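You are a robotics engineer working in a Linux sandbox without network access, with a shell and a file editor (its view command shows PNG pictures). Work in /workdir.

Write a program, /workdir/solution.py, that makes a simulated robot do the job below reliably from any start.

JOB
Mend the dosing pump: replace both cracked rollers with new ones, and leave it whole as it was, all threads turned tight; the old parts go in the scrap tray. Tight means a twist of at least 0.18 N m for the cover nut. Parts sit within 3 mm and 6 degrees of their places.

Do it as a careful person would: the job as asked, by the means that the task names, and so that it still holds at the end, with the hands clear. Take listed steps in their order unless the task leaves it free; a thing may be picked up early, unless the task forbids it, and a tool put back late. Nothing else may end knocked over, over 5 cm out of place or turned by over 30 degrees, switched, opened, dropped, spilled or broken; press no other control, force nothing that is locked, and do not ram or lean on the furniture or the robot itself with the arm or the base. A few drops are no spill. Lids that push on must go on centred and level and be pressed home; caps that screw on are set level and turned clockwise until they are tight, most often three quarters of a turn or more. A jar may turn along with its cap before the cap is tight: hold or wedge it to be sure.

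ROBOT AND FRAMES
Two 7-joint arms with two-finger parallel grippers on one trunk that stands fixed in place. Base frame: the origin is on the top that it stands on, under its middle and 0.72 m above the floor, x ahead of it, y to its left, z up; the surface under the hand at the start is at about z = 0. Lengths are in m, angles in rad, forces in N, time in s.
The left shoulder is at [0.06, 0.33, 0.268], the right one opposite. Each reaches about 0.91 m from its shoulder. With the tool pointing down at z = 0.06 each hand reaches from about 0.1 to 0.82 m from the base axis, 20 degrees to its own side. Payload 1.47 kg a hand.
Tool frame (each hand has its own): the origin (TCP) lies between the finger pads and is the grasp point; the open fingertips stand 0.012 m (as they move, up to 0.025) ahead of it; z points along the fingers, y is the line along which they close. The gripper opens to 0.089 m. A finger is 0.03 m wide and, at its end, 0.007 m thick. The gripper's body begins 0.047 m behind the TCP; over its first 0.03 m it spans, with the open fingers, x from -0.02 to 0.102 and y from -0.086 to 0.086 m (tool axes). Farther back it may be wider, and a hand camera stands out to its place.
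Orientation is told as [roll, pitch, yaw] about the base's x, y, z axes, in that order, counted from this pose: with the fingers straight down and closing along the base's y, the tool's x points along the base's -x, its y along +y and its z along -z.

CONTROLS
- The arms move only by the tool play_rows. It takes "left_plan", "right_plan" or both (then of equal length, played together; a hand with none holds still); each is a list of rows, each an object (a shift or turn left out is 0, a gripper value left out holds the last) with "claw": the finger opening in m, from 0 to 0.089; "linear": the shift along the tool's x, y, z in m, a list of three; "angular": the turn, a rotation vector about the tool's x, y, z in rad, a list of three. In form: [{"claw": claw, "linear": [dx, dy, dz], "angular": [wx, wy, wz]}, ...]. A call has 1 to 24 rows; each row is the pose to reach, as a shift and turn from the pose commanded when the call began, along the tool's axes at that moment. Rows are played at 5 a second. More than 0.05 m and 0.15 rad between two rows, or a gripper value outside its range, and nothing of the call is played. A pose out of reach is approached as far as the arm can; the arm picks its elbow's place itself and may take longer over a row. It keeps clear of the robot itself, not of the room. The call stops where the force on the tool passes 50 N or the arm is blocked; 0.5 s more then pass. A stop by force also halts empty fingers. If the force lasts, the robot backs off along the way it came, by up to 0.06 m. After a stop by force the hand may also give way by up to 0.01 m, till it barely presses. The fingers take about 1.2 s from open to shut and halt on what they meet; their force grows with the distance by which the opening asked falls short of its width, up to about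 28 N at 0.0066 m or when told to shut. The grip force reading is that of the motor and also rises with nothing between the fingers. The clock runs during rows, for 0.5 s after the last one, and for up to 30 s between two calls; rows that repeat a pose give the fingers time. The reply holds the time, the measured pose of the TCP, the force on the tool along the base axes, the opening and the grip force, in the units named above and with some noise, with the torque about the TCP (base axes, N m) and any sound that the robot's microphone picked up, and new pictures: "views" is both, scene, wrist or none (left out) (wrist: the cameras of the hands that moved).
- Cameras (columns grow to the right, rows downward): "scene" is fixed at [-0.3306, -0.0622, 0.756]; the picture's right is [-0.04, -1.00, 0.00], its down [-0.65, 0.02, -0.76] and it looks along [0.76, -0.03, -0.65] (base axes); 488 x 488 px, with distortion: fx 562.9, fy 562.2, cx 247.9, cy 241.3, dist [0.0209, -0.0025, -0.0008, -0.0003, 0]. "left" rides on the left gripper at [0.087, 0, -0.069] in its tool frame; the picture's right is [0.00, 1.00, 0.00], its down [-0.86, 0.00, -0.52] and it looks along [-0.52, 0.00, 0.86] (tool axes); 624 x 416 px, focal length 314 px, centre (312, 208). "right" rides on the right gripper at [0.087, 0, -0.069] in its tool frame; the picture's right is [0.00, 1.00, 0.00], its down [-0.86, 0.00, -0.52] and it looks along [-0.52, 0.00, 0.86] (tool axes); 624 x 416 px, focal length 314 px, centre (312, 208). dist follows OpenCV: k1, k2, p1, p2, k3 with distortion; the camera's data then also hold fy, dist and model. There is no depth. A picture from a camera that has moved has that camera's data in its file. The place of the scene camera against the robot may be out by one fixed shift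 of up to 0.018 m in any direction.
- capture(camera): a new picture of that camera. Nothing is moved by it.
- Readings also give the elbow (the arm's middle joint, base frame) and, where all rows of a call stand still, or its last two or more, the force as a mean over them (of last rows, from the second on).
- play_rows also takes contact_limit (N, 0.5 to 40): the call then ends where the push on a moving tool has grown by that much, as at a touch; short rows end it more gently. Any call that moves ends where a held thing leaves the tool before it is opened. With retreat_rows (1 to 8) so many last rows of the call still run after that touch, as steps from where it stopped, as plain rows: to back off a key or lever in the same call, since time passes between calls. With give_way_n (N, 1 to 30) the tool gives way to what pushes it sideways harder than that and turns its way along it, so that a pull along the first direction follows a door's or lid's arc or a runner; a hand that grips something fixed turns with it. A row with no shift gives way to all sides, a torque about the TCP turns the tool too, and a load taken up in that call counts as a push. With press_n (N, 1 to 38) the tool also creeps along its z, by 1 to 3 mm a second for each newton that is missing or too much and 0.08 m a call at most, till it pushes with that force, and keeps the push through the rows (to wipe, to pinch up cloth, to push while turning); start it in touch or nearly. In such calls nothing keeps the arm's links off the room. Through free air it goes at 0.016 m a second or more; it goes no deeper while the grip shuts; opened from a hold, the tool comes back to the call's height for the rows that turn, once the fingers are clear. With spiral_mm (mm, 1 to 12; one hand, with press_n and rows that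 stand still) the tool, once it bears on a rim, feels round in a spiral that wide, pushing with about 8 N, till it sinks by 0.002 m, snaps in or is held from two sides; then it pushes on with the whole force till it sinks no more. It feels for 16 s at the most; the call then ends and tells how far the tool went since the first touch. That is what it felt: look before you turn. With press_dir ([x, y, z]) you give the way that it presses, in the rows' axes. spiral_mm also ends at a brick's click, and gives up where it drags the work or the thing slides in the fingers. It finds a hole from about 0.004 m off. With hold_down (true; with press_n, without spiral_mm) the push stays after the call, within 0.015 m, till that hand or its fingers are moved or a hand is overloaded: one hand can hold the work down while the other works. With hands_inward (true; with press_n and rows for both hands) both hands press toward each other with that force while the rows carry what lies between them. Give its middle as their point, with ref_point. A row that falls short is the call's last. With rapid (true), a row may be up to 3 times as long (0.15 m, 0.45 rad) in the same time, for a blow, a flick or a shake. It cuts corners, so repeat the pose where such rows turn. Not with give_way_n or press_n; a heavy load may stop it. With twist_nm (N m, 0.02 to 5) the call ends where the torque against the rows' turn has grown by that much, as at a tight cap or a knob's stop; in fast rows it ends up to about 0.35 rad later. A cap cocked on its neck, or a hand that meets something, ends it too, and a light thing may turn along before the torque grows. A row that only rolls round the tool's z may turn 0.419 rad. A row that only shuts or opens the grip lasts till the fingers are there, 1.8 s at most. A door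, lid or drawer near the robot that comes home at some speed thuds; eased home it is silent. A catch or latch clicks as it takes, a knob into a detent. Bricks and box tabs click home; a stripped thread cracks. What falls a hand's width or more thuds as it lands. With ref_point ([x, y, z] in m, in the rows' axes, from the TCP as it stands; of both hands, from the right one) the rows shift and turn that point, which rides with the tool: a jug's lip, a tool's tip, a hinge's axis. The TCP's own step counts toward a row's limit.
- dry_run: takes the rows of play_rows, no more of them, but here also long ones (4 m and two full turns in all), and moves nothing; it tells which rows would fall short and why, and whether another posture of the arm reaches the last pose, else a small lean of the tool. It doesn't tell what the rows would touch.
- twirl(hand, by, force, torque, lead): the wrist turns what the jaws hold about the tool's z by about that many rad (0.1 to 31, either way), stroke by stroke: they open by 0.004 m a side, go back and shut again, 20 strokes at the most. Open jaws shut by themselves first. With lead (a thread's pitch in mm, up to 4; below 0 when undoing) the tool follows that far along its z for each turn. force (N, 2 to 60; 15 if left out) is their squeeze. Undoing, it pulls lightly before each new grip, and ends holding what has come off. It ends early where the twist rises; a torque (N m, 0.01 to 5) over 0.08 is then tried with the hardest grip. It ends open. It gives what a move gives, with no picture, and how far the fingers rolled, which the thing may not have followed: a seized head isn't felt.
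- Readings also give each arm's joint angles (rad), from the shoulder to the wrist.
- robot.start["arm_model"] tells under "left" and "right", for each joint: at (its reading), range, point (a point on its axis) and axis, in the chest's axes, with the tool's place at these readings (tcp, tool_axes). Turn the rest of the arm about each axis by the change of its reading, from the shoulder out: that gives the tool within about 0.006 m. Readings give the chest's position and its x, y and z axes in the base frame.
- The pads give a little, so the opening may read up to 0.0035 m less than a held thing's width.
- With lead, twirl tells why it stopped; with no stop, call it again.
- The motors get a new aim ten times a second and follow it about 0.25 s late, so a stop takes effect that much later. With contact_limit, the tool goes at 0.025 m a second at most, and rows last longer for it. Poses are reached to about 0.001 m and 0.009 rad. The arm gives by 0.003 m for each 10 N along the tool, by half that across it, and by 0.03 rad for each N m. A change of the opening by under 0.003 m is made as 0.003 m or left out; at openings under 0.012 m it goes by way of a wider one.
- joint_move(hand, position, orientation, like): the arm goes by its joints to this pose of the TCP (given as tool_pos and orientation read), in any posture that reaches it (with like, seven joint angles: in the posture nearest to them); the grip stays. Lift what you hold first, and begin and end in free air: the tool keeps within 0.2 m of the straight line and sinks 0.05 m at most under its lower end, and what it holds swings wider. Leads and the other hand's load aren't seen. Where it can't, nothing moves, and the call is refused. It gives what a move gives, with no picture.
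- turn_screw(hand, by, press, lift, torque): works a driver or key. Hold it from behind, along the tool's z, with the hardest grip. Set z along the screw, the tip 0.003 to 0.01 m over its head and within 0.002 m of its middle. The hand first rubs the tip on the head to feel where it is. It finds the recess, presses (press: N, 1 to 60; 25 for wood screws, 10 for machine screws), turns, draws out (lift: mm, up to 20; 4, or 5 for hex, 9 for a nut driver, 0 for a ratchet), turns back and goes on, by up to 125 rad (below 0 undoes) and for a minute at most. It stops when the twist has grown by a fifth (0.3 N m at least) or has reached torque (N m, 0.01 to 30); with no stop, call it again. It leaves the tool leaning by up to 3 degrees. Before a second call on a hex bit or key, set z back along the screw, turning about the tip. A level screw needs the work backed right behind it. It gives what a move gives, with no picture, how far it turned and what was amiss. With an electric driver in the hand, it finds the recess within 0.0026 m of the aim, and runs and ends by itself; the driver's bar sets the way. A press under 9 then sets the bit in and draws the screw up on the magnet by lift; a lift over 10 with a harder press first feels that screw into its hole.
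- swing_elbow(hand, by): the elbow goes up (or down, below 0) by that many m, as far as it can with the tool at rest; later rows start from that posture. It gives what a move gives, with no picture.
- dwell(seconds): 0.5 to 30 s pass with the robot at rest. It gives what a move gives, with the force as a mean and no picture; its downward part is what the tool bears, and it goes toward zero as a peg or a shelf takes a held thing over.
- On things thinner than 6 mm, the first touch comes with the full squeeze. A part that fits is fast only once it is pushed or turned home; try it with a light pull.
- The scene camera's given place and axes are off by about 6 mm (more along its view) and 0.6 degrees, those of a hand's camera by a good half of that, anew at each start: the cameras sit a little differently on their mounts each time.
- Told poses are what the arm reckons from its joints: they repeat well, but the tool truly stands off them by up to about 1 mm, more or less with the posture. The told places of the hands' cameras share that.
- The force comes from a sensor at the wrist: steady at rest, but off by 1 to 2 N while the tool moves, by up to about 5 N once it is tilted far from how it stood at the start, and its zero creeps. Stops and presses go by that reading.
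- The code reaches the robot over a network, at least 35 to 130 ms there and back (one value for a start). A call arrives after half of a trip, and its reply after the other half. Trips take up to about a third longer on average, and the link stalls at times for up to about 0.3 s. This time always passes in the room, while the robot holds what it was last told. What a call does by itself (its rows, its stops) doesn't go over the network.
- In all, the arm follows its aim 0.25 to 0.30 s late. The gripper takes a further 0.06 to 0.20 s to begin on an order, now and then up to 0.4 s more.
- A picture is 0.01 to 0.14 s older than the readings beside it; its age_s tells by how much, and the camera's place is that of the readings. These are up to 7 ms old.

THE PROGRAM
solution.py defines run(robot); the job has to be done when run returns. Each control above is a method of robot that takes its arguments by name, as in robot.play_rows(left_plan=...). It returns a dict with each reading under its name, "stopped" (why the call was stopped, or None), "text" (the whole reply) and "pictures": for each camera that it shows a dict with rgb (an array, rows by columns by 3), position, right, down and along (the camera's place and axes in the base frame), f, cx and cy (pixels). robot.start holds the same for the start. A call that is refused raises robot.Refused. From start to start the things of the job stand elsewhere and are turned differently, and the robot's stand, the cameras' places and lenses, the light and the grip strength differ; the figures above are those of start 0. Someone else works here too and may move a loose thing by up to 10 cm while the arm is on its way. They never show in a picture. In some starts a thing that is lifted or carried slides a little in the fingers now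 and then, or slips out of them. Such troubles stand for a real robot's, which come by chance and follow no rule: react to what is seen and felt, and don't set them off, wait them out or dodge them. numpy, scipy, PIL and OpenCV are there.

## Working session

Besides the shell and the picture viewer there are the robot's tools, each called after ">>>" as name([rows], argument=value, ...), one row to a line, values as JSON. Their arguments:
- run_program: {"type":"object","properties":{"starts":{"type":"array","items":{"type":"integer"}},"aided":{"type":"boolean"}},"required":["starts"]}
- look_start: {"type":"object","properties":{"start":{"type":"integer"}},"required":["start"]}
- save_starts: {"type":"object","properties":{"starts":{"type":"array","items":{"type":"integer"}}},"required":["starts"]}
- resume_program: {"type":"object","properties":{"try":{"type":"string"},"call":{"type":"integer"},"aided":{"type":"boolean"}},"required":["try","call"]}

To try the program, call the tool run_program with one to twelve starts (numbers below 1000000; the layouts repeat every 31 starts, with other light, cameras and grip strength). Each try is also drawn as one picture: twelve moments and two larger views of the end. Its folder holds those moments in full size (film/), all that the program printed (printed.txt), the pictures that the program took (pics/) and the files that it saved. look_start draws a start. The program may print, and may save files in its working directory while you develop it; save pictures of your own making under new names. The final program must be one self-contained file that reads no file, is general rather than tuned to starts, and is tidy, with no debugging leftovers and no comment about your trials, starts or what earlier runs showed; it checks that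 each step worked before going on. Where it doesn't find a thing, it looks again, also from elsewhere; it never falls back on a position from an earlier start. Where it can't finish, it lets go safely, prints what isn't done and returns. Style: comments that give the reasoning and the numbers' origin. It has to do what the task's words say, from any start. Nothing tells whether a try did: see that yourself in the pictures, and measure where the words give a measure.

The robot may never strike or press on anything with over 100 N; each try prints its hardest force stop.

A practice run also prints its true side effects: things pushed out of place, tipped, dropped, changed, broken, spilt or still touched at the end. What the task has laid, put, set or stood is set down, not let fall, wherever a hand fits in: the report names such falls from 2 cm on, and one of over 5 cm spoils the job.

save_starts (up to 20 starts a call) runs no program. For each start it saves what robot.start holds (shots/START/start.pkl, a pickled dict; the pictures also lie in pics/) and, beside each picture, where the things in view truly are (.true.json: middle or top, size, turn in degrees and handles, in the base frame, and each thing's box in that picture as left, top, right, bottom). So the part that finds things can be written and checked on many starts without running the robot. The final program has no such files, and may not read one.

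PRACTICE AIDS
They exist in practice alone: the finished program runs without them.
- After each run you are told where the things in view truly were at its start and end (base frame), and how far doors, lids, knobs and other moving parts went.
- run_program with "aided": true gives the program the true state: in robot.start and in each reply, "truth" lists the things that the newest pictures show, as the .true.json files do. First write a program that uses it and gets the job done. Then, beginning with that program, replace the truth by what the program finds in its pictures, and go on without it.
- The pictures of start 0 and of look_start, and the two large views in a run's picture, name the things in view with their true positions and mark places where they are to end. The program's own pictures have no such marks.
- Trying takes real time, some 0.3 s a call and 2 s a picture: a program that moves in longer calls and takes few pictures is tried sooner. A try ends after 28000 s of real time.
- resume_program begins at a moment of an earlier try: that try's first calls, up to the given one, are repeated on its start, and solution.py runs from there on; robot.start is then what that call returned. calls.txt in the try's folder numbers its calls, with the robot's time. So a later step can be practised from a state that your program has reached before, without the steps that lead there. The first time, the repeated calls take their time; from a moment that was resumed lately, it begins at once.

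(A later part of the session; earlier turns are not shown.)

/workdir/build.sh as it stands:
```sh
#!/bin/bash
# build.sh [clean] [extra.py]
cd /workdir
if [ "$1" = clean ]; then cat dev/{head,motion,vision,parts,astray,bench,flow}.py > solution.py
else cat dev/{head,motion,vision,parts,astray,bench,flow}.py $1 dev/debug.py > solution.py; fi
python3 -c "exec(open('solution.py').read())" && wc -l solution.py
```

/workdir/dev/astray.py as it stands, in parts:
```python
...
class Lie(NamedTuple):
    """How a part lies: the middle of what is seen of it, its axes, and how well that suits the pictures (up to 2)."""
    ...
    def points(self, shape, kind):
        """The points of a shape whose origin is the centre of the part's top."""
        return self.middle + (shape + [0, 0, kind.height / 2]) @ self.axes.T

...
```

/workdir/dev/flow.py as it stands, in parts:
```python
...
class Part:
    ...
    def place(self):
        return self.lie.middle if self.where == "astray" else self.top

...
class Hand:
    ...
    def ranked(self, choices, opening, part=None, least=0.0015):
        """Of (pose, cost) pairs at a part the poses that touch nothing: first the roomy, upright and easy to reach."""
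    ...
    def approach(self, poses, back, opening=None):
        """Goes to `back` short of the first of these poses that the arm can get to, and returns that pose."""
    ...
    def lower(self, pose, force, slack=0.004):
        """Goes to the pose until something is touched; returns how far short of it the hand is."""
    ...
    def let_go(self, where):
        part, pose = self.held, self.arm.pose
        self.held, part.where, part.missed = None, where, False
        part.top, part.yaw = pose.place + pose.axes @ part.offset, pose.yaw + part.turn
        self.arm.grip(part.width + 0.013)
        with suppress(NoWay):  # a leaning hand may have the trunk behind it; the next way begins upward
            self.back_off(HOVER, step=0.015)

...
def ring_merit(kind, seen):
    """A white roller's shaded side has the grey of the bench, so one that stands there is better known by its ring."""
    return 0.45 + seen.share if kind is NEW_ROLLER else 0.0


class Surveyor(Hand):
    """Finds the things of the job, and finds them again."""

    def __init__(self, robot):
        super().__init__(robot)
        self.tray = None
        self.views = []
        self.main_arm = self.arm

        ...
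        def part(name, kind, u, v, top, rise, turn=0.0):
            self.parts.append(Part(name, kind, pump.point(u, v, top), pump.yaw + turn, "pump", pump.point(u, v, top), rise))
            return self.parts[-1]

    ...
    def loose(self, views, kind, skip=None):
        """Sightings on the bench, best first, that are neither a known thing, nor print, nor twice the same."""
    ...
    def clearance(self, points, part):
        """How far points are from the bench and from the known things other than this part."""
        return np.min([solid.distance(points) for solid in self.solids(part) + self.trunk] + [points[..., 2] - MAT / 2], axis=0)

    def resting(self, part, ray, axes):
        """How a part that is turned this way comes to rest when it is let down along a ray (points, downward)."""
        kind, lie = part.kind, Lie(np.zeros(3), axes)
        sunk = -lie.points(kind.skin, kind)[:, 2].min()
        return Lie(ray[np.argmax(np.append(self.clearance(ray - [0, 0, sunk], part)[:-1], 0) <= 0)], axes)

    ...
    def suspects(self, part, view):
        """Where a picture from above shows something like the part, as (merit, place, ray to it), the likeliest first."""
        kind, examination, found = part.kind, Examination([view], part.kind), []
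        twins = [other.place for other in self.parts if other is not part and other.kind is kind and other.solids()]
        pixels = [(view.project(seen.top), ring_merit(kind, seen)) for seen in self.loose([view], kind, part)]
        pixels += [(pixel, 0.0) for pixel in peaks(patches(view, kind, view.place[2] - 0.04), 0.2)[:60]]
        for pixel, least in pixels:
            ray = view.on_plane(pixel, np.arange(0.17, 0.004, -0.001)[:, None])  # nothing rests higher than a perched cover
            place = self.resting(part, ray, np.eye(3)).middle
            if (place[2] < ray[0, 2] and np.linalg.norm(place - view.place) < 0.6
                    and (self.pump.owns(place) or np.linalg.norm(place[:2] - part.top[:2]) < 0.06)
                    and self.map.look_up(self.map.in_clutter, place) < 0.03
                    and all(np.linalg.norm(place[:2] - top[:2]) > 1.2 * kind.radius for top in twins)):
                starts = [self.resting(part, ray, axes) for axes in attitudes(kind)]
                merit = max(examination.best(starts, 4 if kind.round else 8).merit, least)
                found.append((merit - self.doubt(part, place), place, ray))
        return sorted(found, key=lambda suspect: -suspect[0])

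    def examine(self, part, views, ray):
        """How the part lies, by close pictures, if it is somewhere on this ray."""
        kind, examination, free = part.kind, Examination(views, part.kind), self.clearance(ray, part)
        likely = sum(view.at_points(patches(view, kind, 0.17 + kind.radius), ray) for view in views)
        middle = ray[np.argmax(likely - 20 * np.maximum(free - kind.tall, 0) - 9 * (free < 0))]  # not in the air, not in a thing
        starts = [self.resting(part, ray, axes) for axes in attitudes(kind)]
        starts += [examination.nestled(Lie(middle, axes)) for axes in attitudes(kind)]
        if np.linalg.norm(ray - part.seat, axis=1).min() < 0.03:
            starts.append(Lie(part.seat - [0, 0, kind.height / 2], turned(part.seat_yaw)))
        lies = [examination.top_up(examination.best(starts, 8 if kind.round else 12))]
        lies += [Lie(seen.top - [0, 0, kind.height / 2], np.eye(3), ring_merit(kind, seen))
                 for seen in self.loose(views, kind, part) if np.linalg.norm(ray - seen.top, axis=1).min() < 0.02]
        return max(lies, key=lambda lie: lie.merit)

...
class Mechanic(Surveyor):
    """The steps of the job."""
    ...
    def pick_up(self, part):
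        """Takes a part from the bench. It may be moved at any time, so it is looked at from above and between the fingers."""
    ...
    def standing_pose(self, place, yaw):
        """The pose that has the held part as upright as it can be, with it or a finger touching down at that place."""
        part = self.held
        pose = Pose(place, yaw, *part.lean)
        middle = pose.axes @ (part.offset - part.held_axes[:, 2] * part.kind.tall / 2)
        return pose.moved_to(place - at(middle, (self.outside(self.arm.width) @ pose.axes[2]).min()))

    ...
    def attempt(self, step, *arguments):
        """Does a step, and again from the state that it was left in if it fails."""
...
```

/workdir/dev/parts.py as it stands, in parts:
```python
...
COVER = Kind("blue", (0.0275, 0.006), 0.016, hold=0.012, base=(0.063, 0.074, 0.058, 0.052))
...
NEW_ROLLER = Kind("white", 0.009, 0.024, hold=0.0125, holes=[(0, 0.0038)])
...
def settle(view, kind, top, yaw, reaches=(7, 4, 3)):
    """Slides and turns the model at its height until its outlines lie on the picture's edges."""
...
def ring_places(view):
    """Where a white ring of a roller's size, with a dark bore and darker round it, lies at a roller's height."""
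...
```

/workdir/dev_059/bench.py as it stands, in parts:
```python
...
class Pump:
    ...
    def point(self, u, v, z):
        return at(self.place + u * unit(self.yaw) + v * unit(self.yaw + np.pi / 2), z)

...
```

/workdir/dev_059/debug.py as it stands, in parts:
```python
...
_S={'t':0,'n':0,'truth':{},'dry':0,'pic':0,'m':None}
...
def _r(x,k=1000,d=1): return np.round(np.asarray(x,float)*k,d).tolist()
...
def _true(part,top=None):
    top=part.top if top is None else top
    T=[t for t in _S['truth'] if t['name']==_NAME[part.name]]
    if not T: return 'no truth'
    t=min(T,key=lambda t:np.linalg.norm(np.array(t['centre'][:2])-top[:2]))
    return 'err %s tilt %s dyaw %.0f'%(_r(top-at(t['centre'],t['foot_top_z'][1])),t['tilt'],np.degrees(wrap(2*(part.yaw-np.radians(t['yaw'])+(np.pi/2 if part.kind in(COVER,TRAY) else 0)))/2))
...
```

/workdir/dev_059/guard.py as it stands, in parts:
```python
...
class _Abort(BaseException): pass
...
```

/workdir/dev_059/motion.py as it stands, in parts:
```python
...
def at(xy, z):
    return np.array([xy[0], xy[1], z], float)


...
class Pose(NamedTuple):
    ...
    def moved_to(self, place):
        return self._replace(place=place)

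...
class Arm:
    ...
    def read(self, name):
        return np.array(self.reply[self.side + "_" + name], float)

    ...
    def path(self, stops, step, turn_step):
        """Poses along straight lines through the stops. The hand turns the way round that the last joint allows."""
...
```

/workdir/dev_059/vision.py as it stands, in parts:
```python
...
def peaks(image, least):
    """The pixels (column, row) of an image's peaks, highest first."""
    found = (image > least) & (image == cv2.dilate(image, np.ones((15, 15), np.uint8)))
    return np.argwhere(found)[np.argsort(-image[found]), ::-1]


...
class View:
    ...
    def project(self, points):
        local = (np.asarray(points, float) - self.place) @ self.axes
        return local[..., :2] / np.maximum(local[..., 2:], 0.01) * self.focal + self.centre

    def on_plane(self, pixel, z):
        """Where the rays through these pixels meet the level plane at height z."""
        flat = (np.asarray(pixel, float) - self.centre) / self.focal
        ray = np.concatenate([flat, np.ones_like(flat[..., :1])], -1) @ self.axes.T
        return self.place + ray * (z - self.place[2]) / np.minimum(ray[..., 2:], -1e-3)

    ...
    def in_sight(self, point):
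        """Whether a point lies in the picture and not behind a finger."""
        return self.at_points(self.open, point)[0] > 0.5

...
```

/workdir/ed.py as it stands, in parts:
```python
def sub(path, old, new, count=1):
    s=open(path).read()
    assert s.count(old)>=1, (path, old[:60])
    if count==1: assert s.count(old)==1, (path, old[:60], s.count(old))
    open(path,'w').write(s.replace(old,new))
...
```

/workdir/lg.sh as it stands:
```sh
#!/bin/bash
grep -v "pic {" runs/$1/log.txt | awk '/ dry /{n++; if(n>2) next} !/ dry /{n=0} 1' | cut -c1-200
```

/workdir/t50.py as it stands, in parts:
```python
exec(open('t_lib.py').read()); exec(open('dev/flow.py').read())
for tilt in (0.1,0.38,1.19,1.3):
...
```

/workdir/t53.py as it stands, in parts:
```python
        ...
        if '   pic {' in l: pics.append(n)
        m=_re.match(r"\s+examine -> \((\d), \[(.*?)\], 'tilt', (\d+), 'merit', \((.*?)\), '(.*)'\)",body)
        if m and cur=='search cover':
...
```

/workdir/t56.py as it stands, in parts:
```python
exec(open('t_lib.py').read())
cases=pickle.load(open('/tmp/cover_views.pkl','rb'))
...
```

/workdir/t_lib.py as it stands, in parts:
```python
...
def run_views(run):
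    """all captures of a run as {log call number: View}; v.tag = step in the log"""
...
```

View /workdir/runs/062_start463/film.png

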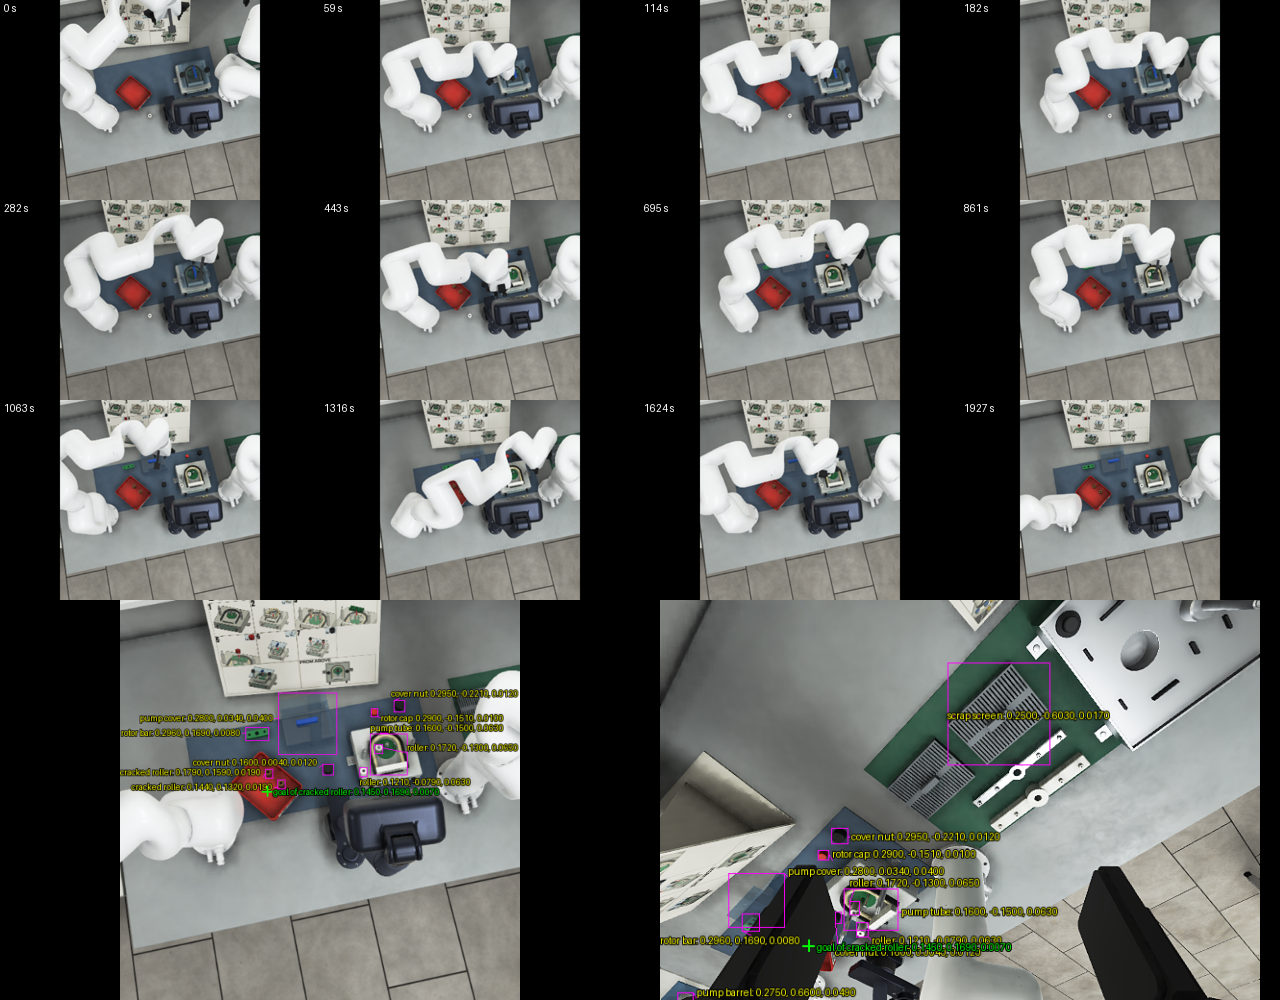

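```bash
cd /workdir && python3 - <<'E'
import sys; sys.path.insert(0,'/workdir')
from ed import sub
sub('/workdir/dev/flow.py','''        lies += [Lie(seen.top - [0, 0, kind.height / 2], np.eye(3), ring_merit(kind, seen))
                 for seen in self.loose(views, kind, part) if np.linalg.norm(ray - seen.top, axis=1).min() < 0.02]
''','''        if kind is NEW_ROLLER:  # it may stand on the bench, or on the pump
            tops = [seen.top for seen in self.loose(views, kind, part) if np.linalg.norm(ray - seen.top, axis=1).min() < 0.02]
            lies += [ring_lie(views, top) for top in tops + [self.resting(part, ray, np.eye(3)).points(np.zeros(3), kind)]]
''')
sub('/workdir/dev/flow.py','''class Surveyor(Hand):''','''def ring_lie(views, top):
    """The lie of a white roller that stands about here. At a wrong height no two pictures show its ring at one place."""
    rings = [settle(view, NEW_ROLLER, top, 0.0, reaches) for view, reaches in product(views, [(12, 6, 3)])]
    rings.sort(key=lambda seen: -seen.share)
    second = next((seen for seen in rings[1:] or rings if np.linalg.norm(seen.top - rings[0].top) < 0.005), None)
    return Lie(rings[0].top - [0, 0, NEW_ROLLER.height / 2], np.eye(3), ring_merit(NEW_ROLLER, second) if second else 0.0)


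class Surveyor(Hand):''')
sub('/workdir/dev/flow.py','''    rings = [settle(view, NEW_ROLLER, top, 0.0, reaches) for view, reaches in product(views, [(12, 6, 3)])]
    rings.sort(key=lambda seen: -seen.share)
''','''    rings = sorted((settle(view, NEW_ROLLER, top, 0.0, (10, 5, 3)) for view in views), key=lambda seen: -seen.share)
''')
E
cat > t57.py <<'E'
exec(open('t_lib.py').read()); exec(open('dev/flow.py').read())
import re as _re
for f in sorted(glob.glob('runs/0[56]*/log.txt')):
    run=f.split('/')[1]; L=open(f).read().split('\n')
    cur=None; pics=[]; got=[]
    for l in L:
        if not l.startswith('['): continue
        n=int(l[1:].split()[0]); body=l.split('] ',1)[1]
        if body.startswith('search'): cur=body
        if '   pic {' in l: pics.append(n)
        m=_re.match(r"\s+examine -> \((\d), \[(.*?)\], 'tilt', (\d+), 'merit', \((.*?)\), '(.*)'\)",body)
        if m and cur=='search new roller' and int(m[3])<8 and float(m[4])>1 and len(got)<2:
            k=int(m[1]); got.append((pics[-k:],eval('['+m[2]+']'),int(m[3]),float(m[4]),m[5]))
    if not got: continue
    try: pump,V=run_views(run)
    except Exception as e: print(run,'skip',repr(e)[:60]); continue
    for ns,mid,tilt,merit,truth in got:
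        views=[V[n] for n in ns]
        for m in [mid]+([[117,-76,63],[118,-74,63],[115,-75,63]] if run=='062_start463' and ns[0]>300 else []):
            top=np.array(m)/1000+[0,0,.012]; l=ring_lie(views,top)
            print(run,ns,m,tilt,merit,truth,'| new',(l.middle*1000).round(1),round(l.merit,2),[round(settle(v,NEW_ROLLER,l.middle+[0,0,.012],0).share,2) for v in views],flush=True)
E
timeout 120 python3 t57.py
```

```text
050_start339 [435, 447, 450, 453] [57.0, -55.0, 15.0] 0 1.45 err [0.3, 0.7, -9.0] tilt 0 dyaw 90 | new [ 56.4 -57.6  15. ] 1.45 [np.float64(0.0), np.float64(1.0), np.float64(0.12), np.float64(1.0)]
050_start339 [472, 475, 478] [162.0, 44.0, 15.0] 0 1.49 err [0.5, 1.2, -12.3] tilt 0 dyaw -79 | new [162.   44.2  15. ] 1.45 [np.float64(1.0), np.float64(0.99), np.float64(1.0)]
053_start363 [206, 209, 212] [272.0, -271.0, 65.0] 0 1.25 err [0.4, 0.4, -12.0] tilt 0 dyaw -44 | new [ 272.4 -270.5   65. ] 1.32 [np.float64(0.88), np.float64(0.86), np.float64(0.89)]
053_start364 [408, 411, 414] [504.0, -693.0, 12.0] 0 1.43 err [-0.4, 0.8, -12.0] tilt 0 dyaw -21 | new [ 503.6 -693.3   12. ] 1.42 [np.float64(0.98), np.float64(0.98), np.float64(0.98)]
053_start364 [452, 455, 458] [447.0, -229.0, 15.0] 0 1.41 err [-0.4, 0.4, -12.0] tilt 180 dyaw 64 | new [ 446.6 -228.6   15. ] 1.39 [np.float64(0.93), np.float64(0.96), np.float64(0.94)]
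053_start365 [247, 250, 254] [146.0, 13.0, 12.0] 0 1.45 err [0.1, -0.7, -12.0] tilt 0 dyaw 3 | new [146.2  13.2  12. ] 1.45 [np.float64(0.99), np.float64(1.0), np.float64(1.0)]
053_start365 [333, 336, 339] [146.0, 13.0, 12.0] 0 1.45 err [0.0, -0.7, -12.0] tilt 0 dyaw 3 | new [146.   13.3  12. ] 1.44 [np.float64(0.98), np.float64(1.0), np.float64(0.98)]
053_start367 [273, 276, 280] [312.0, -313.0, 12.0] 0 1.45 err [0.2, -0.7, -12.0] tilt 180 dyaw -63 | new [ 312.2 -312.7   12. ] 1.44 [np.float64(0.99), np.float64(1.0), np.float64(0.99)]
053_start369 [219, 222, 225] [246.0, 5.0, 15.0] 0 1.51 err [-0.1, 0.6, -12.1] tilt 0 dyaw 3 | new [246.1   4.7  15. ] 1.45 [np.float64(1.0), np.float64(0.99), np.float64(1.0)]
053_start373 [497, 500, 503] [293.0, -116.0, 15.0] 0 1.45 no truth | new [ 292.7 -115.7   15. ] 1.45 [np.float64(1.0), np.float64(1.0), np.float64(1.0)]
055_start393 [403, 406, 409] [234.0, 54.0, 15.0] 0 1.45 err [-0.5, 1.5, -12.0] tilt 0 dyaw 40 | new [233.6  53.5  15. ] 1.45 [np.float64(1.0), np.float64(1.0), np.float64(0.99)]
062_start463 [267, 270, 274] [292.0, -94.0, 15.0] 0 1.45 err [0.3, 0.3, -11.8] tilt 0 dyaw 72 | new [292.  -93.8  15. ] 1.45 [np.float64(1.0), np.float64(1.0), np.float64(1.0)]
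062_start463 [312, 315, 320] [118.0, -54.0, 12.0] 0 1.39 err [-2.8, 25.3, -63.0] tilt 0 dyaw -4 | new [118.2 -53.7  12. ] 0.57 [np.float64(0.98), np.float64(0.08), np.float64(0.1)]
062_start463 [312, 315, 320] [117, -76, 63] 0 1.39 err [-2.8, 25.3, -63.0] tilt 0 dyaw -4 | new [121.  -78.8  63. ] 1.43 [np.float64(0.98), np.float64(0.96), np.float64(0.98)]
062_start463 [312, 315, 320] [118, -74, 63] 0 1.39 err [-2.8, 25.3, -63.0] tilt 0 dyaw -4 | new [121.  -78.8  63. ] 1.43 [np.float64(0.98), np.float64(0.96), np.float64(0.98)]
062_start463 [312, 315, 320] [115, -75, 63] 0 1.39 err [-2.8, 25.3, -63.0] tilt 0 dyaw -4 | new [121.  -78.8  63. ] 1.3 [np.float64(0.98), np.float64(0.96), np.float64(0.98)]
```

```bash
cd /workdir && cat > dev/corner.py <<'E'
GUARD_N,GUARD_S=420,420
_remove=Mechanic.remove
def remove(self,part):
    _remove(self,part)
    if part.kind is COVER:
        r=self.new_rollers[0]
        for u,v in ((-0.071,-0.04),(0.071,-0.04) if _START%2 else (-0.07,0.045)):
            try:
                self.pick_up(r)
                places=[(self.pump.point(u,v,0.0545),yaw,0) for yaw in np.radians(range(0,360,20))]
                pose=self.approach(self.ranked([(self.standing_pose(p,y),0) for p,y,_ in places],0.03,r,least=-0.001),0.04)
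                self.lower(pose.moved_to(pose.place-[0,0,0.008]),3,0.021)
                self.let_go('lost'); print('STAGED',_r(r.top)); r.top=at(r.top+[0.02,-0.03,0],0.024)
            except Failure as e: print('staging failed',e)
            n=_S['n']; self.attempt(_remove,self,r); print('FETCHED in',_S['n']-n,_true(r))
        raise _Abort()
Mechanic.remove=remove
E
./build.sh dev/corner.py
```

```text
2340 solution.py
```

>>> run_program(starts=[463,454,457], aided=true)

```text
start 463: the program ran to its end; ended at 602 s after 412 calls; force stops 0; side effects: none; picture: runs/063_start463/film.png
truly, at the start (base frame, m): pump tube middle [0.16, -0.15, 0.063], turned -90.0 degrees; roller middle [0.011, 0.109, 0.012], turned -95.0 degrees; rotor bar middle [0.172, -0.15, 0.082], turned -90.0 degrees; pump cover middle [0.162, -0.15, 0.088], turned -90.0 degrees; cover nut middle [0.162, -0.088, 0.118], turned -90.0 degrees; cover nut middle [0.162, -0.212, 0.118], turned -90.0 degrees; scrap top [0.145, 0.169, 0.007], turned -52.0 degrees; scrap screen middle [0.248, -0.442, 0.017], turned 1.0 degrees; leaflet middle [0.49, 0.017, 0.133], turned -97.0 degrees; scrap screen middle [0.25, -0.603, 0.017], turned -1.0 degrees; rinse arm middle [0.157, -0.565, 0.014], turned -90.0 degrees
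truly, at the end (base frame, m): pump tube middle [0.16, -0.15, 0.063], turned -90.0 degrees; roller middle [0.122, -0.221, 0.063], turned -119.0 degrees; roller middle [0.011, 0.109, 0.012], turned -95.0 degrees; rotor bar middle [0.172, -0.15, 0.082], turned -90.0 degrees; pump cover middle [0.28, 0.035, 0.04], turned -90.0 degrees; rotor cap middle [0.172, -0.15, 0.094], turned -90.0 degrees; cover nut middle [0.16, 0.005, 0.012], turned -25.0 degrees; cover nut middle [0.295, -0.22, 0.012], turned -53.0 degrees; cracked roller middle [0.172, -0.129, 0.065], turned -90.0 degrees; cracked roller middle [0.172, -0.171, 0.065], turned -90.0 degrees; scrap top [0.145, 0.169, 0.007], turned -52.0 degrees; scrap screen middle [0.248, -0.442, 0.017], turned 1.0 degrees; scrap screen middle [0.25, -0.603, 0.017], turned -1.0 degrees; leaflet middle [0.49, 0.017, 0.133], turned -97.0 degrees; rinse arm middle [0.157, -0.565, 0.014], turned -90.0 degrees; wash arm middle [0.093, -0.56, 0.016], turned -90.0 degrees
STAGED [125.0, -78.8, 77.8]
FETCHED in 217 err [170.1, -36.1, -48.0] tilt 0 dyaw 10
STAGED [122.9, -220.6, 74.7]
GUARD ABORT
calls 413 dry 168 robot 602 s wall 425 s elbow (0.4541, 'left', 233)

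start 454: the program ran to its end; ended at 658 s after 400 calls; force stops 0; side effects: none; picture: runs/063_start454/film.png
truly, at the start (base frame, m): pump tube middle [0.21, -0.15, 0.063], turned -90.0 degrees; roller middle [0.312, -0.09, 0.015], turned 164.0 degrees; roller middle [0.131, -0.028, 0.015], turned -176.0 degrees; rotor bar middle [0.222, -0.15, 0.082], turned -90.0 degrees; pump cover middle [0.212, -0.15, 0.088], turned -90.0 degrees; rotor cap middle [0.222, -0.15, 0.094], turned -90.0 degrees; cover nut middle [0.212, -0.088, 0.118], turned -90.0 degrees; cover nut middle [0.212, -0.212, 0.118], turned -90.0 degrees; cracked roller middle [0.222, -0.129, 0.065], turned -90.0 degrees; scrap top [0.171, 0.168, 0.007], turned -161.0 degrees; leaflet middle [0.532, -0.06, 0.133], turned -100.0 degrees; scrap screen middle [0.298, -0.442, 0.017], turned 1.0 degrees; scrap screen middle [0.3, -0.603, 0.017], turned -1.0 degrees
truly, at the end (base frame, m): pump tube middle [0.21, -0.15, 0.063], turned -90.0 degrees; roller middle [0.312, -0.09, 0.015], turned 164.0 degrees; roller middle [0.257, -0.08, 0.063], turned -85.0 degrees; rotor bar middle [0.222, -0.15, 0.082], turned -90.0 degrees; pump cover middle [0.325, 0.441, 0.037], turned 0.0 degrees; rotor cap middle [0.222, -0.15, 0.094], turned -90.0 degrees; cover nut middle [0.203, 0.014, 0.012], turned -133.0 degrees; cover nut middle [0.316, 0.18, 0.012], turned -155.0 degrees; cracked roller middle [0.222, -0.129, 0.065], turned -90.0 degrees; cracked roller middle [0.222, -0.171, 0.065], turned -90.0 degrees; scrap top [0.171, 0.168, 0.007], turned -161.0 degrees; leaflet middle [0.532, -0.06, 0.133], turned -100.0 degrees; scrap screen middle [0.298, -0.442, 0.017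], turned 1.0 degrees; scrap tray middle [0.171, 0.168, 0.018], turned -161.0 degrees; scrap screen middle [0.3, -0.603, 0.017], turned -1.0 degrees; rinse arm middle [0.207, -0.565, 0.014], turned -90.0 degrees
Trying again: the nut slipped out of the fingers
Trying again: the nut slipped out of the fingers
STAGED [171.0, -79.7, 75.1]
FETCHED in 173 err [-41.6, 70.0, 0.0] tilt 0 dyaw -74
STAGED [256.2, -80.0, 74.8]
GUARD ABORT
calls 401 dry 137 robot 658 s wall 420 s elbow (0.3353, 'left', 128)

start 457: the program ran to its end; ended at 669 s after 320 calls; force stops 0; side effects: none; picture: runs/063_start457/film.png
truly, at the start (base frame, m): pump tube middle [0.361, -0.276, 0.063], turned -45.0 degrees; roller middle [0.26, -0.365, 0.012], turned 103.0 degrees; roller middle [0.22, -0.208, 0.015], turned -17.0 degrees; rotor bar middle [0.369, -0.267, 0.082], turned -45.0 degrees; pump cover middle [0.362, -0.274, 0.088], turned -45.0 degrees; rotor cap middle [0.369, -0.267, 0.094], turned -45.0 degrees; cover nut middle [0.318, -0.231, 0.118], turned -45.0 degrees; cover nut middle [0.406, -0.318, 0.118], turned -45.0 degrees; cracked roller middle [0.355, -0.253, 0.065], turned -45.0 degrees; cracked roller middle [0.384, -0.282, 0.065], turned -45.0 degrees; scrap top [0.297, -0.102, 0.007], turned 29.0 degrees; leaflet middle [0.509, 0.0, 0.133], turned -45.0 degrees; scrap tray middle [0.297, -0.102, 0.018], turned 29.0 degrees; scrap screen middle [0.629, -0.42, 0.017], turned 46.0 degrees; wash arm middle [0.603, -0.613, 0.016], turned -45.0 degrees; rinse arm middle [0.652, -0.571, 0.014], turned -45.0 degrees
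truly, at the end (base frame, m): pump tube middle [0.361, -0.276, 0.063], turned -45.0 degrees; roller middle [0.26, -0.365, 0.012], turned 103.0 degrees; roller middle [0.175, -0.115, 0.015], turned 80.0 degrees; rotor bar middle [0.369, -0.267, 0.082], turned -45.0 degrees; pump cover middle [0.16, 0.036, 0.04], turned 45.0 degrees; rotor cap middle [0.369, -0.267, 0.094], turned -45.0 degrees; cover nut middle [0.515, -0.244, 0.012], turned -169.0 degrees; cover nut middle [0.55, -0.315, 0.009], turned -127.0 degrees; cracked roller middle [0.355, -0.253, 0.065], turned -45.0 degrees; cracked roller middle [0.384, -0.282, 0.065], turned -45.0 degrees; scrap top [0.297, -0.102, 0.007], turned 29.0 degrees; scrap tray middle [0.297, -0.102, 0.018], turned 29.0 degrees; leaflet middle [0.509, 0.0, 0.133], turned -45.0 degrees
STAGED [285.0, -252.6, 74.8]
FETCHED in 29 err [-110.1, 136.6, -48.0] tilt 0 dyaw 21
STAGED [384.2, -353.6, 75.0]
FETCHED in 116 err [-84.6, 250.2, 3.0] tilt 0 dyaw 27
GUARD ABORT
calls 320 dry 64 robot 669 s wall 378 s elbow (0.4498, 'right', 41)
```

```bash
cd /workdir; for r in 063_start463 063_start454 063_start457; do echo == $r; ./lg.sh $r | sed -n '/STAGED/,$p' | grep "STAGED\|suspects\|examine\|search\|FAIL\|gather\|FETCH" | cut -c1-165 | head -26; done
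```

```text
== 063_start463
STAGED [125.0, -78.8, 77.8]
[169 310s] search new roller
[174 319s]   suspects -> [([60.0, -29.0, 13.0], (0.94)), ([226.0, -149.0, 63.0], (0.87)), ([150.0, -126.0, 63.0], (0.8)), ([52.0, -261.0, 83.0], (0.76))]
[177 329s]   examine -> (2, [53.0, -33.0, 3.0], 'tilt', 72, 'merit', (0.85), 'err [-67.3, 45.9, -71.7] tilt 0 dyaw -90')
[186 341s]   examine -> (3, [228.0, -163.0, 49.0], 'tilt', 87, 'merit', (0.83), 'err [108.3, -83.8, -25.7] tilt 0 dyaw -90')
[196 362s]   examine -> (3, [146.0, -132.0, 51.0], 'tilt', 48, 'merit', (0.64), 'err [25.8, -52.8, -24.0] tilt 0 dyaw -90')
[199 367s]   suspects -> [([225.0, -149.0, 63.0], (0.92)), ([60.0, -30.0, 13.0], (0.91)), ([58.0, 53.0, 13.0], (0.86)), ([47.0, -261.0, 76.0], (0.85))]
[203 381s]   examine -> (3, [54.0, 56.0, 0.0], 'tilt', 89, 'merit', (0.77), 'err [43.0, -52.7, -23.7] tilt 0 dyaw 5')
[259 402s]   examine -> (3, [47.0, -264.0, 76.0], 'tilt', 0, 'merit', (0.83), 'err [36.3, -372.6, 52.0] tilt 0 dyaw 5')
[278 426s]   examine -> (3, [172.0, -220.0, 63.0], 'tilt', 0, 'merit', (0.68), 'err [161.3, -329.0, 39.0] tilt 0 dyaw 5')
[281 432s]   suspects -> [([167.0, -55.0, 24.0], (1.36)), ([144.0, -206.0, 63.0], (0.91)), ([225.0, -150.0, 63.0], (0.82)), ([-30.0, -334.0, 13.0], (0.77))]
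[293 461s]   examine -> (3, [174.0, -60.0, 8.0], 'tilt', 75, 'merit', (0.83), 'err [54.1, 19.4, -67.2] tilt 0 dyaw -90')
[320 488s]   examine -> (3, [143.0, -205.0, 63.0], 'tilt', 0, 'merit', (0.68), 'err [22.9, -125.7, -12.0] tilt 0 dyaw -90')
[359 488s]   examine -> (2, [-11.0, -317.0, 29.0], 'tilt', 74, 'merit', (0.79), 'err [-131.4, -238.3, -46.4] tilt 0 dyaw -90')
[362 502s]   suspects -> [([117.0, -75.0, 63.0], (1.45)), ([62.0, 57.0, 13.0], (0.9)), ([380.0, -176.0, 13.0], (0.9)), ([146.0, -90.0, 63.0], (0.87))]
[373 525s]   examine -> (3, [120.0, -79.0, 63.0], 'tilt', 0, 'merit', (1.44), 'err [-0.0, -0.1, -12.0] tilt 0 dyaw -90')
[373 525s]   search -> ('astray', [120.0, -79.1, 63.0])
[373 525s] gather new roller
FETCHED in 217 err [170.1, -36.1, -48.0] tilt 0 dyaw 10
STAGED [122.9, -220.6, 74.7]
[401 592s] search new roller
[412 602s]   suspects -> [([167.0, -242.0, 24.0], (0.93)), ([151.0, -216.0, 63.0], (0.92)), ([91.0, -272.0, 91.0], (0.86)), ([150.0, -88.0, 63.0], (0.83))]
== 063_start454
STAGED [171.0, -79.7, 75.1]
[176 357s] search new roller
[181 365s]   suspects -> [([195.0, -213.0, 63.0], (0.88)), ([274.0, -153.0, 63.0], (0.87)), ([57.0, -260.0, 78.0], (0.78)), ([382.0, -156.0, 13.0], (0.54))]
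[190 384s]   examine -> (3, [189.0, -219.0, 48.0], 'tilt', 83, 'merit', (0.65), 'err [17.2, -139.6, -27.3] tilt 0 dyaw 85')
[200 398s]   examine -> (3, [270.0, -152.0, 63.0], 'tilt', 0, 'merit', (0.8), 'err [-42.1, -61.6, 36.0] tilt 0 dyaw -4')
[228 403s]   examine -> (2, [75.0, -247.0, 116.0], 'tilt', 84, 'merit', (0.65), 'err [-96.6, -168.3, 40.6] tilt 0 dyaw 85')
[231 413s]   suspects -> [([276.0, -152.0, 63.0], (1.06)), ([191.0, -214.0, 63.0], (0.99)), ([268.0, -217.0, 63.0], (0.91)), ([164.0, -158.0, 87.0], (0.83))]
[240 430s]   examine -> (3, [277.0, -214.0, 48.0], 'tilt', 78, 'merit', (0.75), 'err [-35.2, -124.3, 20.9] tilt 0 dyaw -4')
[249 442s]   examine -> (3, [162.0, -150.0, 74.0], 'tilt', 86, 'merit', (0.7), 'err [-9.8, -70.8, -1.3] tilt 0 dyaw 85')
[258 455s]   examine -> (3, [191.0, -168.0, 63.0], 'tilt', 85, 'merit', (0.67), 'err [19.0, -89.5, -12.3] tilt 0 dyaw 85')
[262 464s]   suspects -> [([216.0, -55.0, 24.0], (1.53)), ([190.0, -207.0, 63.0], (0.89)), ([165.0, -124.0, 87.0], (0.86)), ([274.0, -149.0, 63.0], (0.8))]
[274 494s]   examine -> (3, [219.0, -59.0, 6.0], 'tilt', 52, 'merit', (0.77), 'err [47.1, 19.7, -69.3] tilt 0 dyaw 85')
[283 506s]   examine -> (3, [165.0, -122.0, 70.0], 'tilt', 84, 'merit', (0.86), 'err [-7.1, -43.3, -5.0] tilt 0 dyaw 85')
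[324 506s]   examine -> (1, [-27.0, -325.0, 20.0], 'tilt', 48, 'merit', (0.99), 'err [-198.7, -246.1, -55.2] tilt 0 dyaw 85')
[327 518s]   suspects -> [([169.0, -75.0, 63.0], (1.45)), ([165.0, -182.0, 87.0], (1.13)), ([192.0, -91.0, 63.0], (1.06)), ([164.0, -160.0, 87.0], (0.84))]
[336 534s]   examine -> (3, [170.0, -78.0, 63.0], 'tilt', 0, 'merit', (1.44), 'err [-1.6, 1.0, -12.0] tilt 0 dyaw 85')
[336 534s]   search -> ('astray', [170.4, -78.0, 63.0])
[336 534s] gather new roller
FETCHED in 173 err [-41.6, 70.0, 0.0] tilt 0 dyaw -74
STAGED [256.2, -80.0, 74.8]
[364 595s] search new roller
[369 603s]   suspects -> [([111.0, -14.0, 13.0], (1.02)), ([116.0, 70.0, 13.0], (0.79)), ([115.0, -31.0, 13.0], (0.73)), ([110.0, 51.0, 13.0], (0.59))]
[379 622s]   examine -> (3, [111.0, -20.0, 13.0], 'tilt', 0, 'merit', (0.63), 'err [-146.1, 60.4, -62.0] tilt 0 dyaw 15')
[390 639s]   examine -> (3, [118.0, 69.0, 13.0], 'tilt', 0, 'merit', (0.54), 'err [-139.5, 149.4, -62.0] tilt 0 dyaw 15')
[393 645s]   suspects -> [([274.0, -150.0, 63.0], (0.95)), ([58.0, -260.0, 78.0], (0.72)), ([475.0, -178.0, 13.0], (0.58)), ([382.0, -150.0, 13.0], (0.51))]
== 063_start457
STAGED [285.0, -252.6, 74.8]
[161 332s] search new roller
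[166 341s]   suspects -> [([282.0, -251.0, 63.0], (1.45)), ([405.0, -324.0, 132.0], (0.89)), ([361.0, -300.0, 63.0], (0.78)), ([405.0, -228.0, 63.0], (0.77))]
[177 365s]   examine -> (3, [285.0, -253.0, 63.0], 'tilt', 0, 'merit', (1.45), 'err [0.0, -0.8, -12.0] tilt 0 dyaw -29')
[177 365s]   search -> ('astray', [285.0, -252.8, 63.0])
[177 365s] gather new roller
FETCHED in 29 err [-110.1, 136.6, -48.0] tilt 0 dyaw 21
STAGED [384.2, -353.6, 75.0]
[204 430s] search new roller
[209 439s]   suspects -> [([432.0, -341.0, 24.0], (1.33)), ([308.0, -247.0, 63.0], (1.15)), ([398.0, -335.0, 63.0], (1.05)), ([410.0, -230.0, 63.0], (0.96))]
[219 463s]   examine -> (3, [432.0, -330.0, 5.0], 'tilt', 76, 'merit', (0.74), 'err [48.1, 23.6, -70.0] tilt 0 dyaw -56')
[228 478s]   examine -> (3, [313.0, -250.0, 63.0], 'tilt', 0, 'merit', (0.65), 'err [-70.8, 104.4, -12.0] tilt 0 dyaw -56')
[238 498s]   examine -> (3, [396.0, -334.0, 63.0], 'tilt', 0, 'merit', (0.83), 'err [12.3, 20.3, -12.0] tilt 0 dyaw -56')
[243 511s]   suspects -> [([350.0, -330.0, 87.0], (1.08)), ([360.0, -364.0, 63.0], (0.87)), ([406.0, -228.0, 63.0], (0.84)), ([400.0, -332.0, 63.0], (0.76))]
[252 529s]   examine -> (3, [349.0, -328.0, 81.0], 'tilt', 86, 'merit', (0.97), 'err [-35.5, 25.8, 6.1] tilt 0 dyaw -56')
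[261 541s]   examine -> (3, [362.0, -366.0, 47.0], 'tilt', 80, 'merit', (0.81), 'err [-22.4, -11.9, -27.6] tilt 0 dyaw -56')
[270 553s]   examine -> (3, [406.0, -225.0, 53.0], 'tilt', 81, 'merit', (0.58), 'err [22.0, 129.3, -22.2] tilt 0 dyaw -56')
[274 562s]   suspects -> [([300.0, -203.0, 24.0], (1.46)), ([409.0, -386.0, 13.0], (1.45)), ([392.0, -325.0, 63.0], (1.02)), ([328.0, -267.0, 82.0], (0.9))]
[283 585s]   examine -> (3, [305.0, -204.0, 8.0], 'tilt', 80, 'merit', (0.74), 'err [45.2, 161.3, -15.6] tilt 0 dyaw 42')
[294 602s]   examine -> (3, [384.0, -354.0, 63.0], 'tilt', 1, 'merit', (1.04), 'err [0.1, -0.3, -11.6] tilt 0 dyaw -56')
[303 614s]   examine -> (3, [336.0, -282.0, 50.0], 'tilt', 88, 'merit', (0.86), 'err [-47.5, 72.5, -24.9] tilt 0 dyaw -56')
[306 622s]   suspects -> [([349.0, -327.0, 87.0], (1.01)), ([389.0, -328.0, 63.0], (0.63)), ([424.0, -327.0, 24.0], (0.62)), ([337.0, -276.0, 63.0], (0.62))]
[306 622s]   search -> ('astray', [384.1, -354.3, 63.4])
[306 622s] gather new roller
FETCHED in 116 err [-84.6, 250.2, 3.0] tilt 0 dyaw 27
```

```bash
cd /workdir && cat > t58.py <<'E'
exec(open('t_lib.py').read()); exec(open('dev/flow.py').read())
for run,items in (('063_start463',[(174,(120,-79)),(199,(120,-79)),(281,(120,-79)),(412,(122,-221))]),('063_start454',[(181,(172,-79)),(231,(172,-79)),(262,(172,-79)),(369,(257,-80)),(393,(257,-80))]),('063_start457',[(209,(384,-354)),(243,(384,-354))])):
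    pump,V=run_views(run)
    for n,xy in items:
        v=V[n]; true=np.array([*xy,75])/1000; o=[]
        for p in ring_places(v):
            top=v.on_plane(v.project(p),0.075); seen=settle(v,NEW_ROLLER,top,0.0,(3,2,2))
            o.append((int(np.linalg.norm(top-true)*1000),round(float(seen.share),2)))
        print(run,n,'in sight',v.in_sight(true),o)
E
timeout 100 python3 t58.py
```

```text
063_start463 174 in sight True [(182, 1.0), (0, 0.99), (174, 0.64), (242, 0.4), (252, 0.61), (289, 0.61)]
063_start463 199 in sight True [(181, 1.0), (0, 1.0), (174, 0.57), (252, 0.62), (240, 0.29), (288, 0.61)]
063_start463 281 in sight True [(197, 1.0), (0, 1.0), (163, 0.56), (309, 0.61), (363, 0.57), (322, 0.64), (42, 1.0)]
063_start463 412 in sight True [(1, 1.0), (86, 0.69), (222, 0.79), (350, 0.43)]
063_start454 181 in sight True [(127, 1.0), (1, 1.0), (185, 0.57), (233, 0.57), (205, 0.67), (278, 0.52)]
063_start454 231 in sight True [(120, 1.0), (2, 1.0), (188, 0.59), (211, 0.61), (269, 0.48), (234, 0.61)]
063_start454 262 in sight True [(2, 1.0), (365, 0.73), (178, 0.61), (328, 0.66), (342, 0.65), (203, 0.67)]
063_start454 369 in sight True [(54, 1.0), (1, 1.0), (167, 0.76), (141, 0.52), (247, 0.61), (251, 0.58)]
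063_start454 393 in sight True [(44, 1.0), (1, 1.0), (263, 0.72), (228, 0.56), (144, 0.43), (195, 0.54), (156, 0.65)]
063_start457 209 in sight True [(100, 1.0), (1, 1.0), (217, 0.49)]
063_start457 243 in sight True [(112, 1.0), (0, 0.96)]
```

```bash
cd /workdir && python3 - <<'E'
import sys; sys.path.insert(0,'/workdir')
from ed import sub
sub('/workdir/dev/flow.py','''        pixels += [(pixel, 0.0) for pixel in peaks(''','''        if kind is NEW_ROLLER:  # standing on the pump's white housing, it is as high as in its seat
            rings = [ring_lie([view], view.on_plane(view.project(place), part.seat[2])) for place in ring_places(view)]
            pixels += [(view.project(lie.middle), lie.merit) for lie in rings
                       if lie.merit > 1.25 and self.clearance(lie.middle - [0, 0, kind.height], part) <= 0]
        pixels += [(pixel, 0.0) for pixel in peaks(''')
E
grep -n "def distance" -A8 dev/bench.py | head -30; ./build.sh dev/corner.py
```

```text
141:    def distance(self, points):
142-        beside, above = self.beside(points), points[..., 2] - self.top[2]
143-        return np.hypot(np.maximum(beside, 0), np.maximum(above, 0)) + np.minimum(np.maximum(beside, above), 0)
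144-
145-    def corners(self):
146-        return self.top + block(*self.half, self.top[2], 0) @ turned(self.yaw).T
147-
148-
149-class Foot(Solid):
--
158:    def distance(self, points):
159-        z = points[..., 2]
160-        return np.hypot(self.beside(points) + self.RADIUS, np.maximum(0.052 - z, 0)) - np.interp(z, (0.07, 0.09), (0.070, 0.062))
161-
162-
163-class BenchMap:
164-    """The bench round the robot in 5 mm cells: where it was seen bare, and where something unknown stands."""
165-
166-    CELL, LOW, HIGH = 0.005, np.array([-0.2, -0.7]), np.array([0.9, 0.8])
--
205:    def distance(self, points):
206-        """Distance from unknown things, taken to rise twice as steeply as they go in (a propped card: 1.4)."""
207-        slope = (points[..., 2] - 0.02 - 2 * self.look_up(self.in_unknown, points)) / np.sqrt(5)
208-        return np.maximum(slope, points[..., 2] - self.height)
2344 solution.py
```

>>> run_program(starts=[463,454,457], aided=true)

```text
start 463: the program ran to its end; ended at 644 s after 354 calls; force stops 0; side effects: dp roller is still touched; picture: runs/064_start463/film.png
truly, at the start (base frame, m): pump tube middle [0.16, -0.15, 0.063], turned -90.0 degrees; roller middle [0.011, 0.109, 0.012], turned -95.0 degrees; rotor bar middle [0.172, -0.15, 0.082], turned -90.0 degrees; pump cover middle [0.162, -0.15, 0.088], turned -90.0 degrees; cover nut middle [0.162, -0.088, 0.118], turned -90.0 degrees; cover nut middle [0.162, -0.212, 0.118], turned -90.0 degrees; scrap top [0.145, 0.169, 0.007], turned -52.0 degrees; scrap screen middle [0.248, -0.442, 0.017], turned 1.0 degrees; leaflet middle [0.49, 0.017, 0.133], turned -97.0 degrees; scrap screen middle [0.25, -0.603, 0.017], turned -1.0 degrees; rinse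 arm middle [0.157, -0.565, 0.014], turned -90.0 degrees
truly, at the end (base frame, m): pump tube middle [0.16, -0.15, 0.063], turned -90.0 degrees; roller middle [0.12, -0.232, 0.108], turned -101.0 degrees; roller middle [0.011, 0.109, 0.012], turned -95.0 degrees; rotor bar middle [0.172, -0.15, 0.082], turned -90.0 degrees; pump cover middle [0.279, 0.034, 0.04], turned -90.0 degrees; rotor cap middle [0.172, -0.15, 0.094], turned -90.0 degrees; cover nut middle [0.161, 0.005, 0.012], turned -25.0 degrees; cover nut middle [0.298, 0.181, 0.012], turned 135.0 degrees; cracked roller middle [0.172, -0.129, 0.065], turned -90.0 degrees; cracked roller middle [0.172, -0.171, 0.065], turned -90.0 degrees; scrap top [0.145, 0.169, 0.007], turned -52.0 degrees; scrap screen middle [0.248, -0.442, 0.017], turned 1.0 degrees; wash arm middle [0.093, -0.56, 0.016], turned -90.0 degrees; rinse arm middle [0.157, -0.565, 0.014], turned -90.0 degrees; scrap screen middle [0.25, -0.603, 0.017], turned -1.0 degrees; scrap tray middle [0.145, 0.169, 0.018], turned -52.0 degrees
Trying again: the nut slipped out of the fingers
STAGED [124.3, -78.4, 78.1]
FETCHED in 32 err [171.1, -106.0, -48.0] tilt 0 dyaw -50
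STAGED [122.6, -220.8, 75.1]
GUARD ABORT
calls 355 dry 85 robot 640 s wall 422 s elbow (0.352, 'left', 156)

start 454: the program ran to its end; ended at 409 s after 197 calls; force stops 0; side effects: none; picture: runs/064_start454/film.png
truly, at the start (base frame, m): pump tube middle [0.21, -0.15, 0.063], turned -90.0 degrees; roller middle [0.312, -0.09, 0.015], turned 164.0 degrees; roller middle [0.131, -0.028, 0.015], turned -176.0 degrees; rotor bar middle [0.222, -0.15, 0.082], turned -90.0 degrees; pump cover middle [0.212, -0.15, 0.088], turned -90.0 degrees; rotor cap middle [0.222, -0.15, 0.094], turned -90.0 degrees; cover nut middle [0.212, -0.088, 0.118], turned -90.0 degrees; cover nut middle [0.212, -0.212, 0.118], turned -90.0 degrees; cracked roller middle [0.222, -0.129, 0.065], turned -90.0 degrees; scrap top [0.171, 0.168, 0.007], turned -161.0 degrees; leaflet middle [0.532, -0.06, 0.133], turned -100.0 degrees; scrap screen middle [0.298, -0.442, 0.017], turned 1.0 degrees; scrap screen middle [0.3, -0.603, 0.017], turned -1.0 degrees
truly, at the end (base frame, m): pump tube middle [0.21, -0.15, 0.063], turned -90.0 degrees; roller middle [0.312, -0.09, 0.015], turned 164.0 degrees; roller middle [0.264, -0.046, 0.015], turned -96.0 degrees; rotor bar middle [0.222, -0.15, 0.082], turned -90.0 degrees; pump cover middle [0.325, 0.442, 0.037], turned 0.0 degrees; rotor cap middle [0.222, -0.15, 0.094], turned -90.0 degrees; cover nut middle [0.191, 0.005, 0.012], turned -128.0 degrees; cover nut middle [0.225, 0.055, 0.012], turned 166.0 degrees; cracked roller middle [0.222, -0.129, 0.065], turned -90.0 degrees; cracked roller middle [0.222, -0.171, 0.065], turned -90.0 degrees; scrap top [0.171, 0.168, 0.007], turned -161.0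 degrees; scrap tray middle [0.171, 0.168, 0.018], turned -161.0 degrees; leaflet middle [0.532, -0.06, 0.133], turned -100.0 degrees; scrap screen middle [0.298, -0.442, 0.017], turned 1.0 degrees; scrap screen middle [0.3, -0.603, 0.017], turned -1.0 degrees; rinse arm middle [0.207, -0.565, 0.014], turned -90.0 degrees
STAGED [170.7, -78.6, 74.8]
FETCHED in 27 err [-41.8, 69.6, 0.0] tilt 0 dyaw -74
staging failed the new roller slipped out of the fingers
FETCHED in 17 err [-1.5, 0.9, -1.5] tilt 0 dyaw 26
GUARD ABORT
calls 197 dry 30 robot 408 s wall 239 s elbow (0.4449, 'left', 75)

start 457: the program ran to its end; ended at 503 s after 234 calls; force stops 0; side effects: none; picture: runs/064_start457/film.png
truly, at the start (base frame, m): pump tube middle [0.361, -0.276, 0.063], turned -45.0 degrees; roller middle [0.26, -0.365, 0.012], turned 103.0 degrees; roller middle [0.22, -0.208, 0.015], turned -17.0 degrees; rotor bar middle [0.369, -0.267, 0.082], turned -45.0 degrees; pump cover middle [0.362, -0.274, 0.088], turned -45.0 degrees; rotor cap middle [0.369, -0.267, 0.094], turned -45.0 degrees; cover nut middle [0.318, -0.231, 0.118], turned -45.0 degrees; cover nut middle [0.406, -0.318, 0.118], turned -45.0 degrees; cracked roller middle [0.355, -0.253, 0.065], turned -45.0 degrees; cracked roller middle [0.384, -0.282, 0.065], turned -45.0 degrees; scrap top [0.297, -0.102, 0.007], turned 29.0 degrees; leaflet middle [0.509, 0.0, 0.133], turned -45.0 degrees; scrap tray middle [0.297, -0.102, 0.018], turned 29.0 degrees; scrap screen middle [0.629, -0.42, 0.017], turned 46.0 degrees; wash arm middle [0.603, -0.613, 0.016], turned -45.0 degrees; rinse arm middle [0.652, -0.571, 0.014], turned -45.0 degrees
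truly, at the end (base frame, m): pump tube middle [0.361, -0.276, 0.063], turned -45.0 degrees; roller middle [0.26, -0.365, 0.012], turned 103.0 degrees; roller middle [0.465, -0.199, 0.015], turned -4.0 degrees; rotor bar middle [0.369, -0.267, 0.082], turned -45.0 degrees; pump cover middle [0.16, 0.036, 0.04], turned 45.0 degrees; rotor cap middle [0.369, -0.267, 0.094], turned -45.0 degrees; cover nut middle [0.525, -0.254, 0.012], turned -165.0 degrees; cover nut middle [0.55, -0.315, 0.009], turned -141.0 degrees; cracked roller middle [0.355, -0.253, 0.065], turned -45.0 degrees; cracked roller middle [0.384, -0.282, 0.065], turned -45.0 degrees; scrap top [0.297, -0.102, 0.007], turned 29.0 degrees; leaflet middle [0.509, 0.0, 0.133], turned -45.0 degrees; scrap tray middle [0.297, -0.102, 0.018], turned 29.0 degrees; scrap screen middle [0.629, -0.42, 0.017], turned 46.0 degrees; rinse arm middle [0.652, -0.571, 0.014], turned -45.0 degrees; wash arm middle [0.603, -0.613, 0.016], turned -45.0 degrees
STAGED [283.9, -252.7, 74.8]
FETCHED in 29 err [179.9, 51.8, -48.0] tilt 0 dyaw 21
STAGED [383.8, -354.3, 74.7]
FETCHED in 28 err [81.2, 154.0, -48.0] tilt 0 dyaw 45
GUARD ABORT
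calls 234 dry 37 robot 503 s wall 292 s elbow (0.449, 'right', 41)
```

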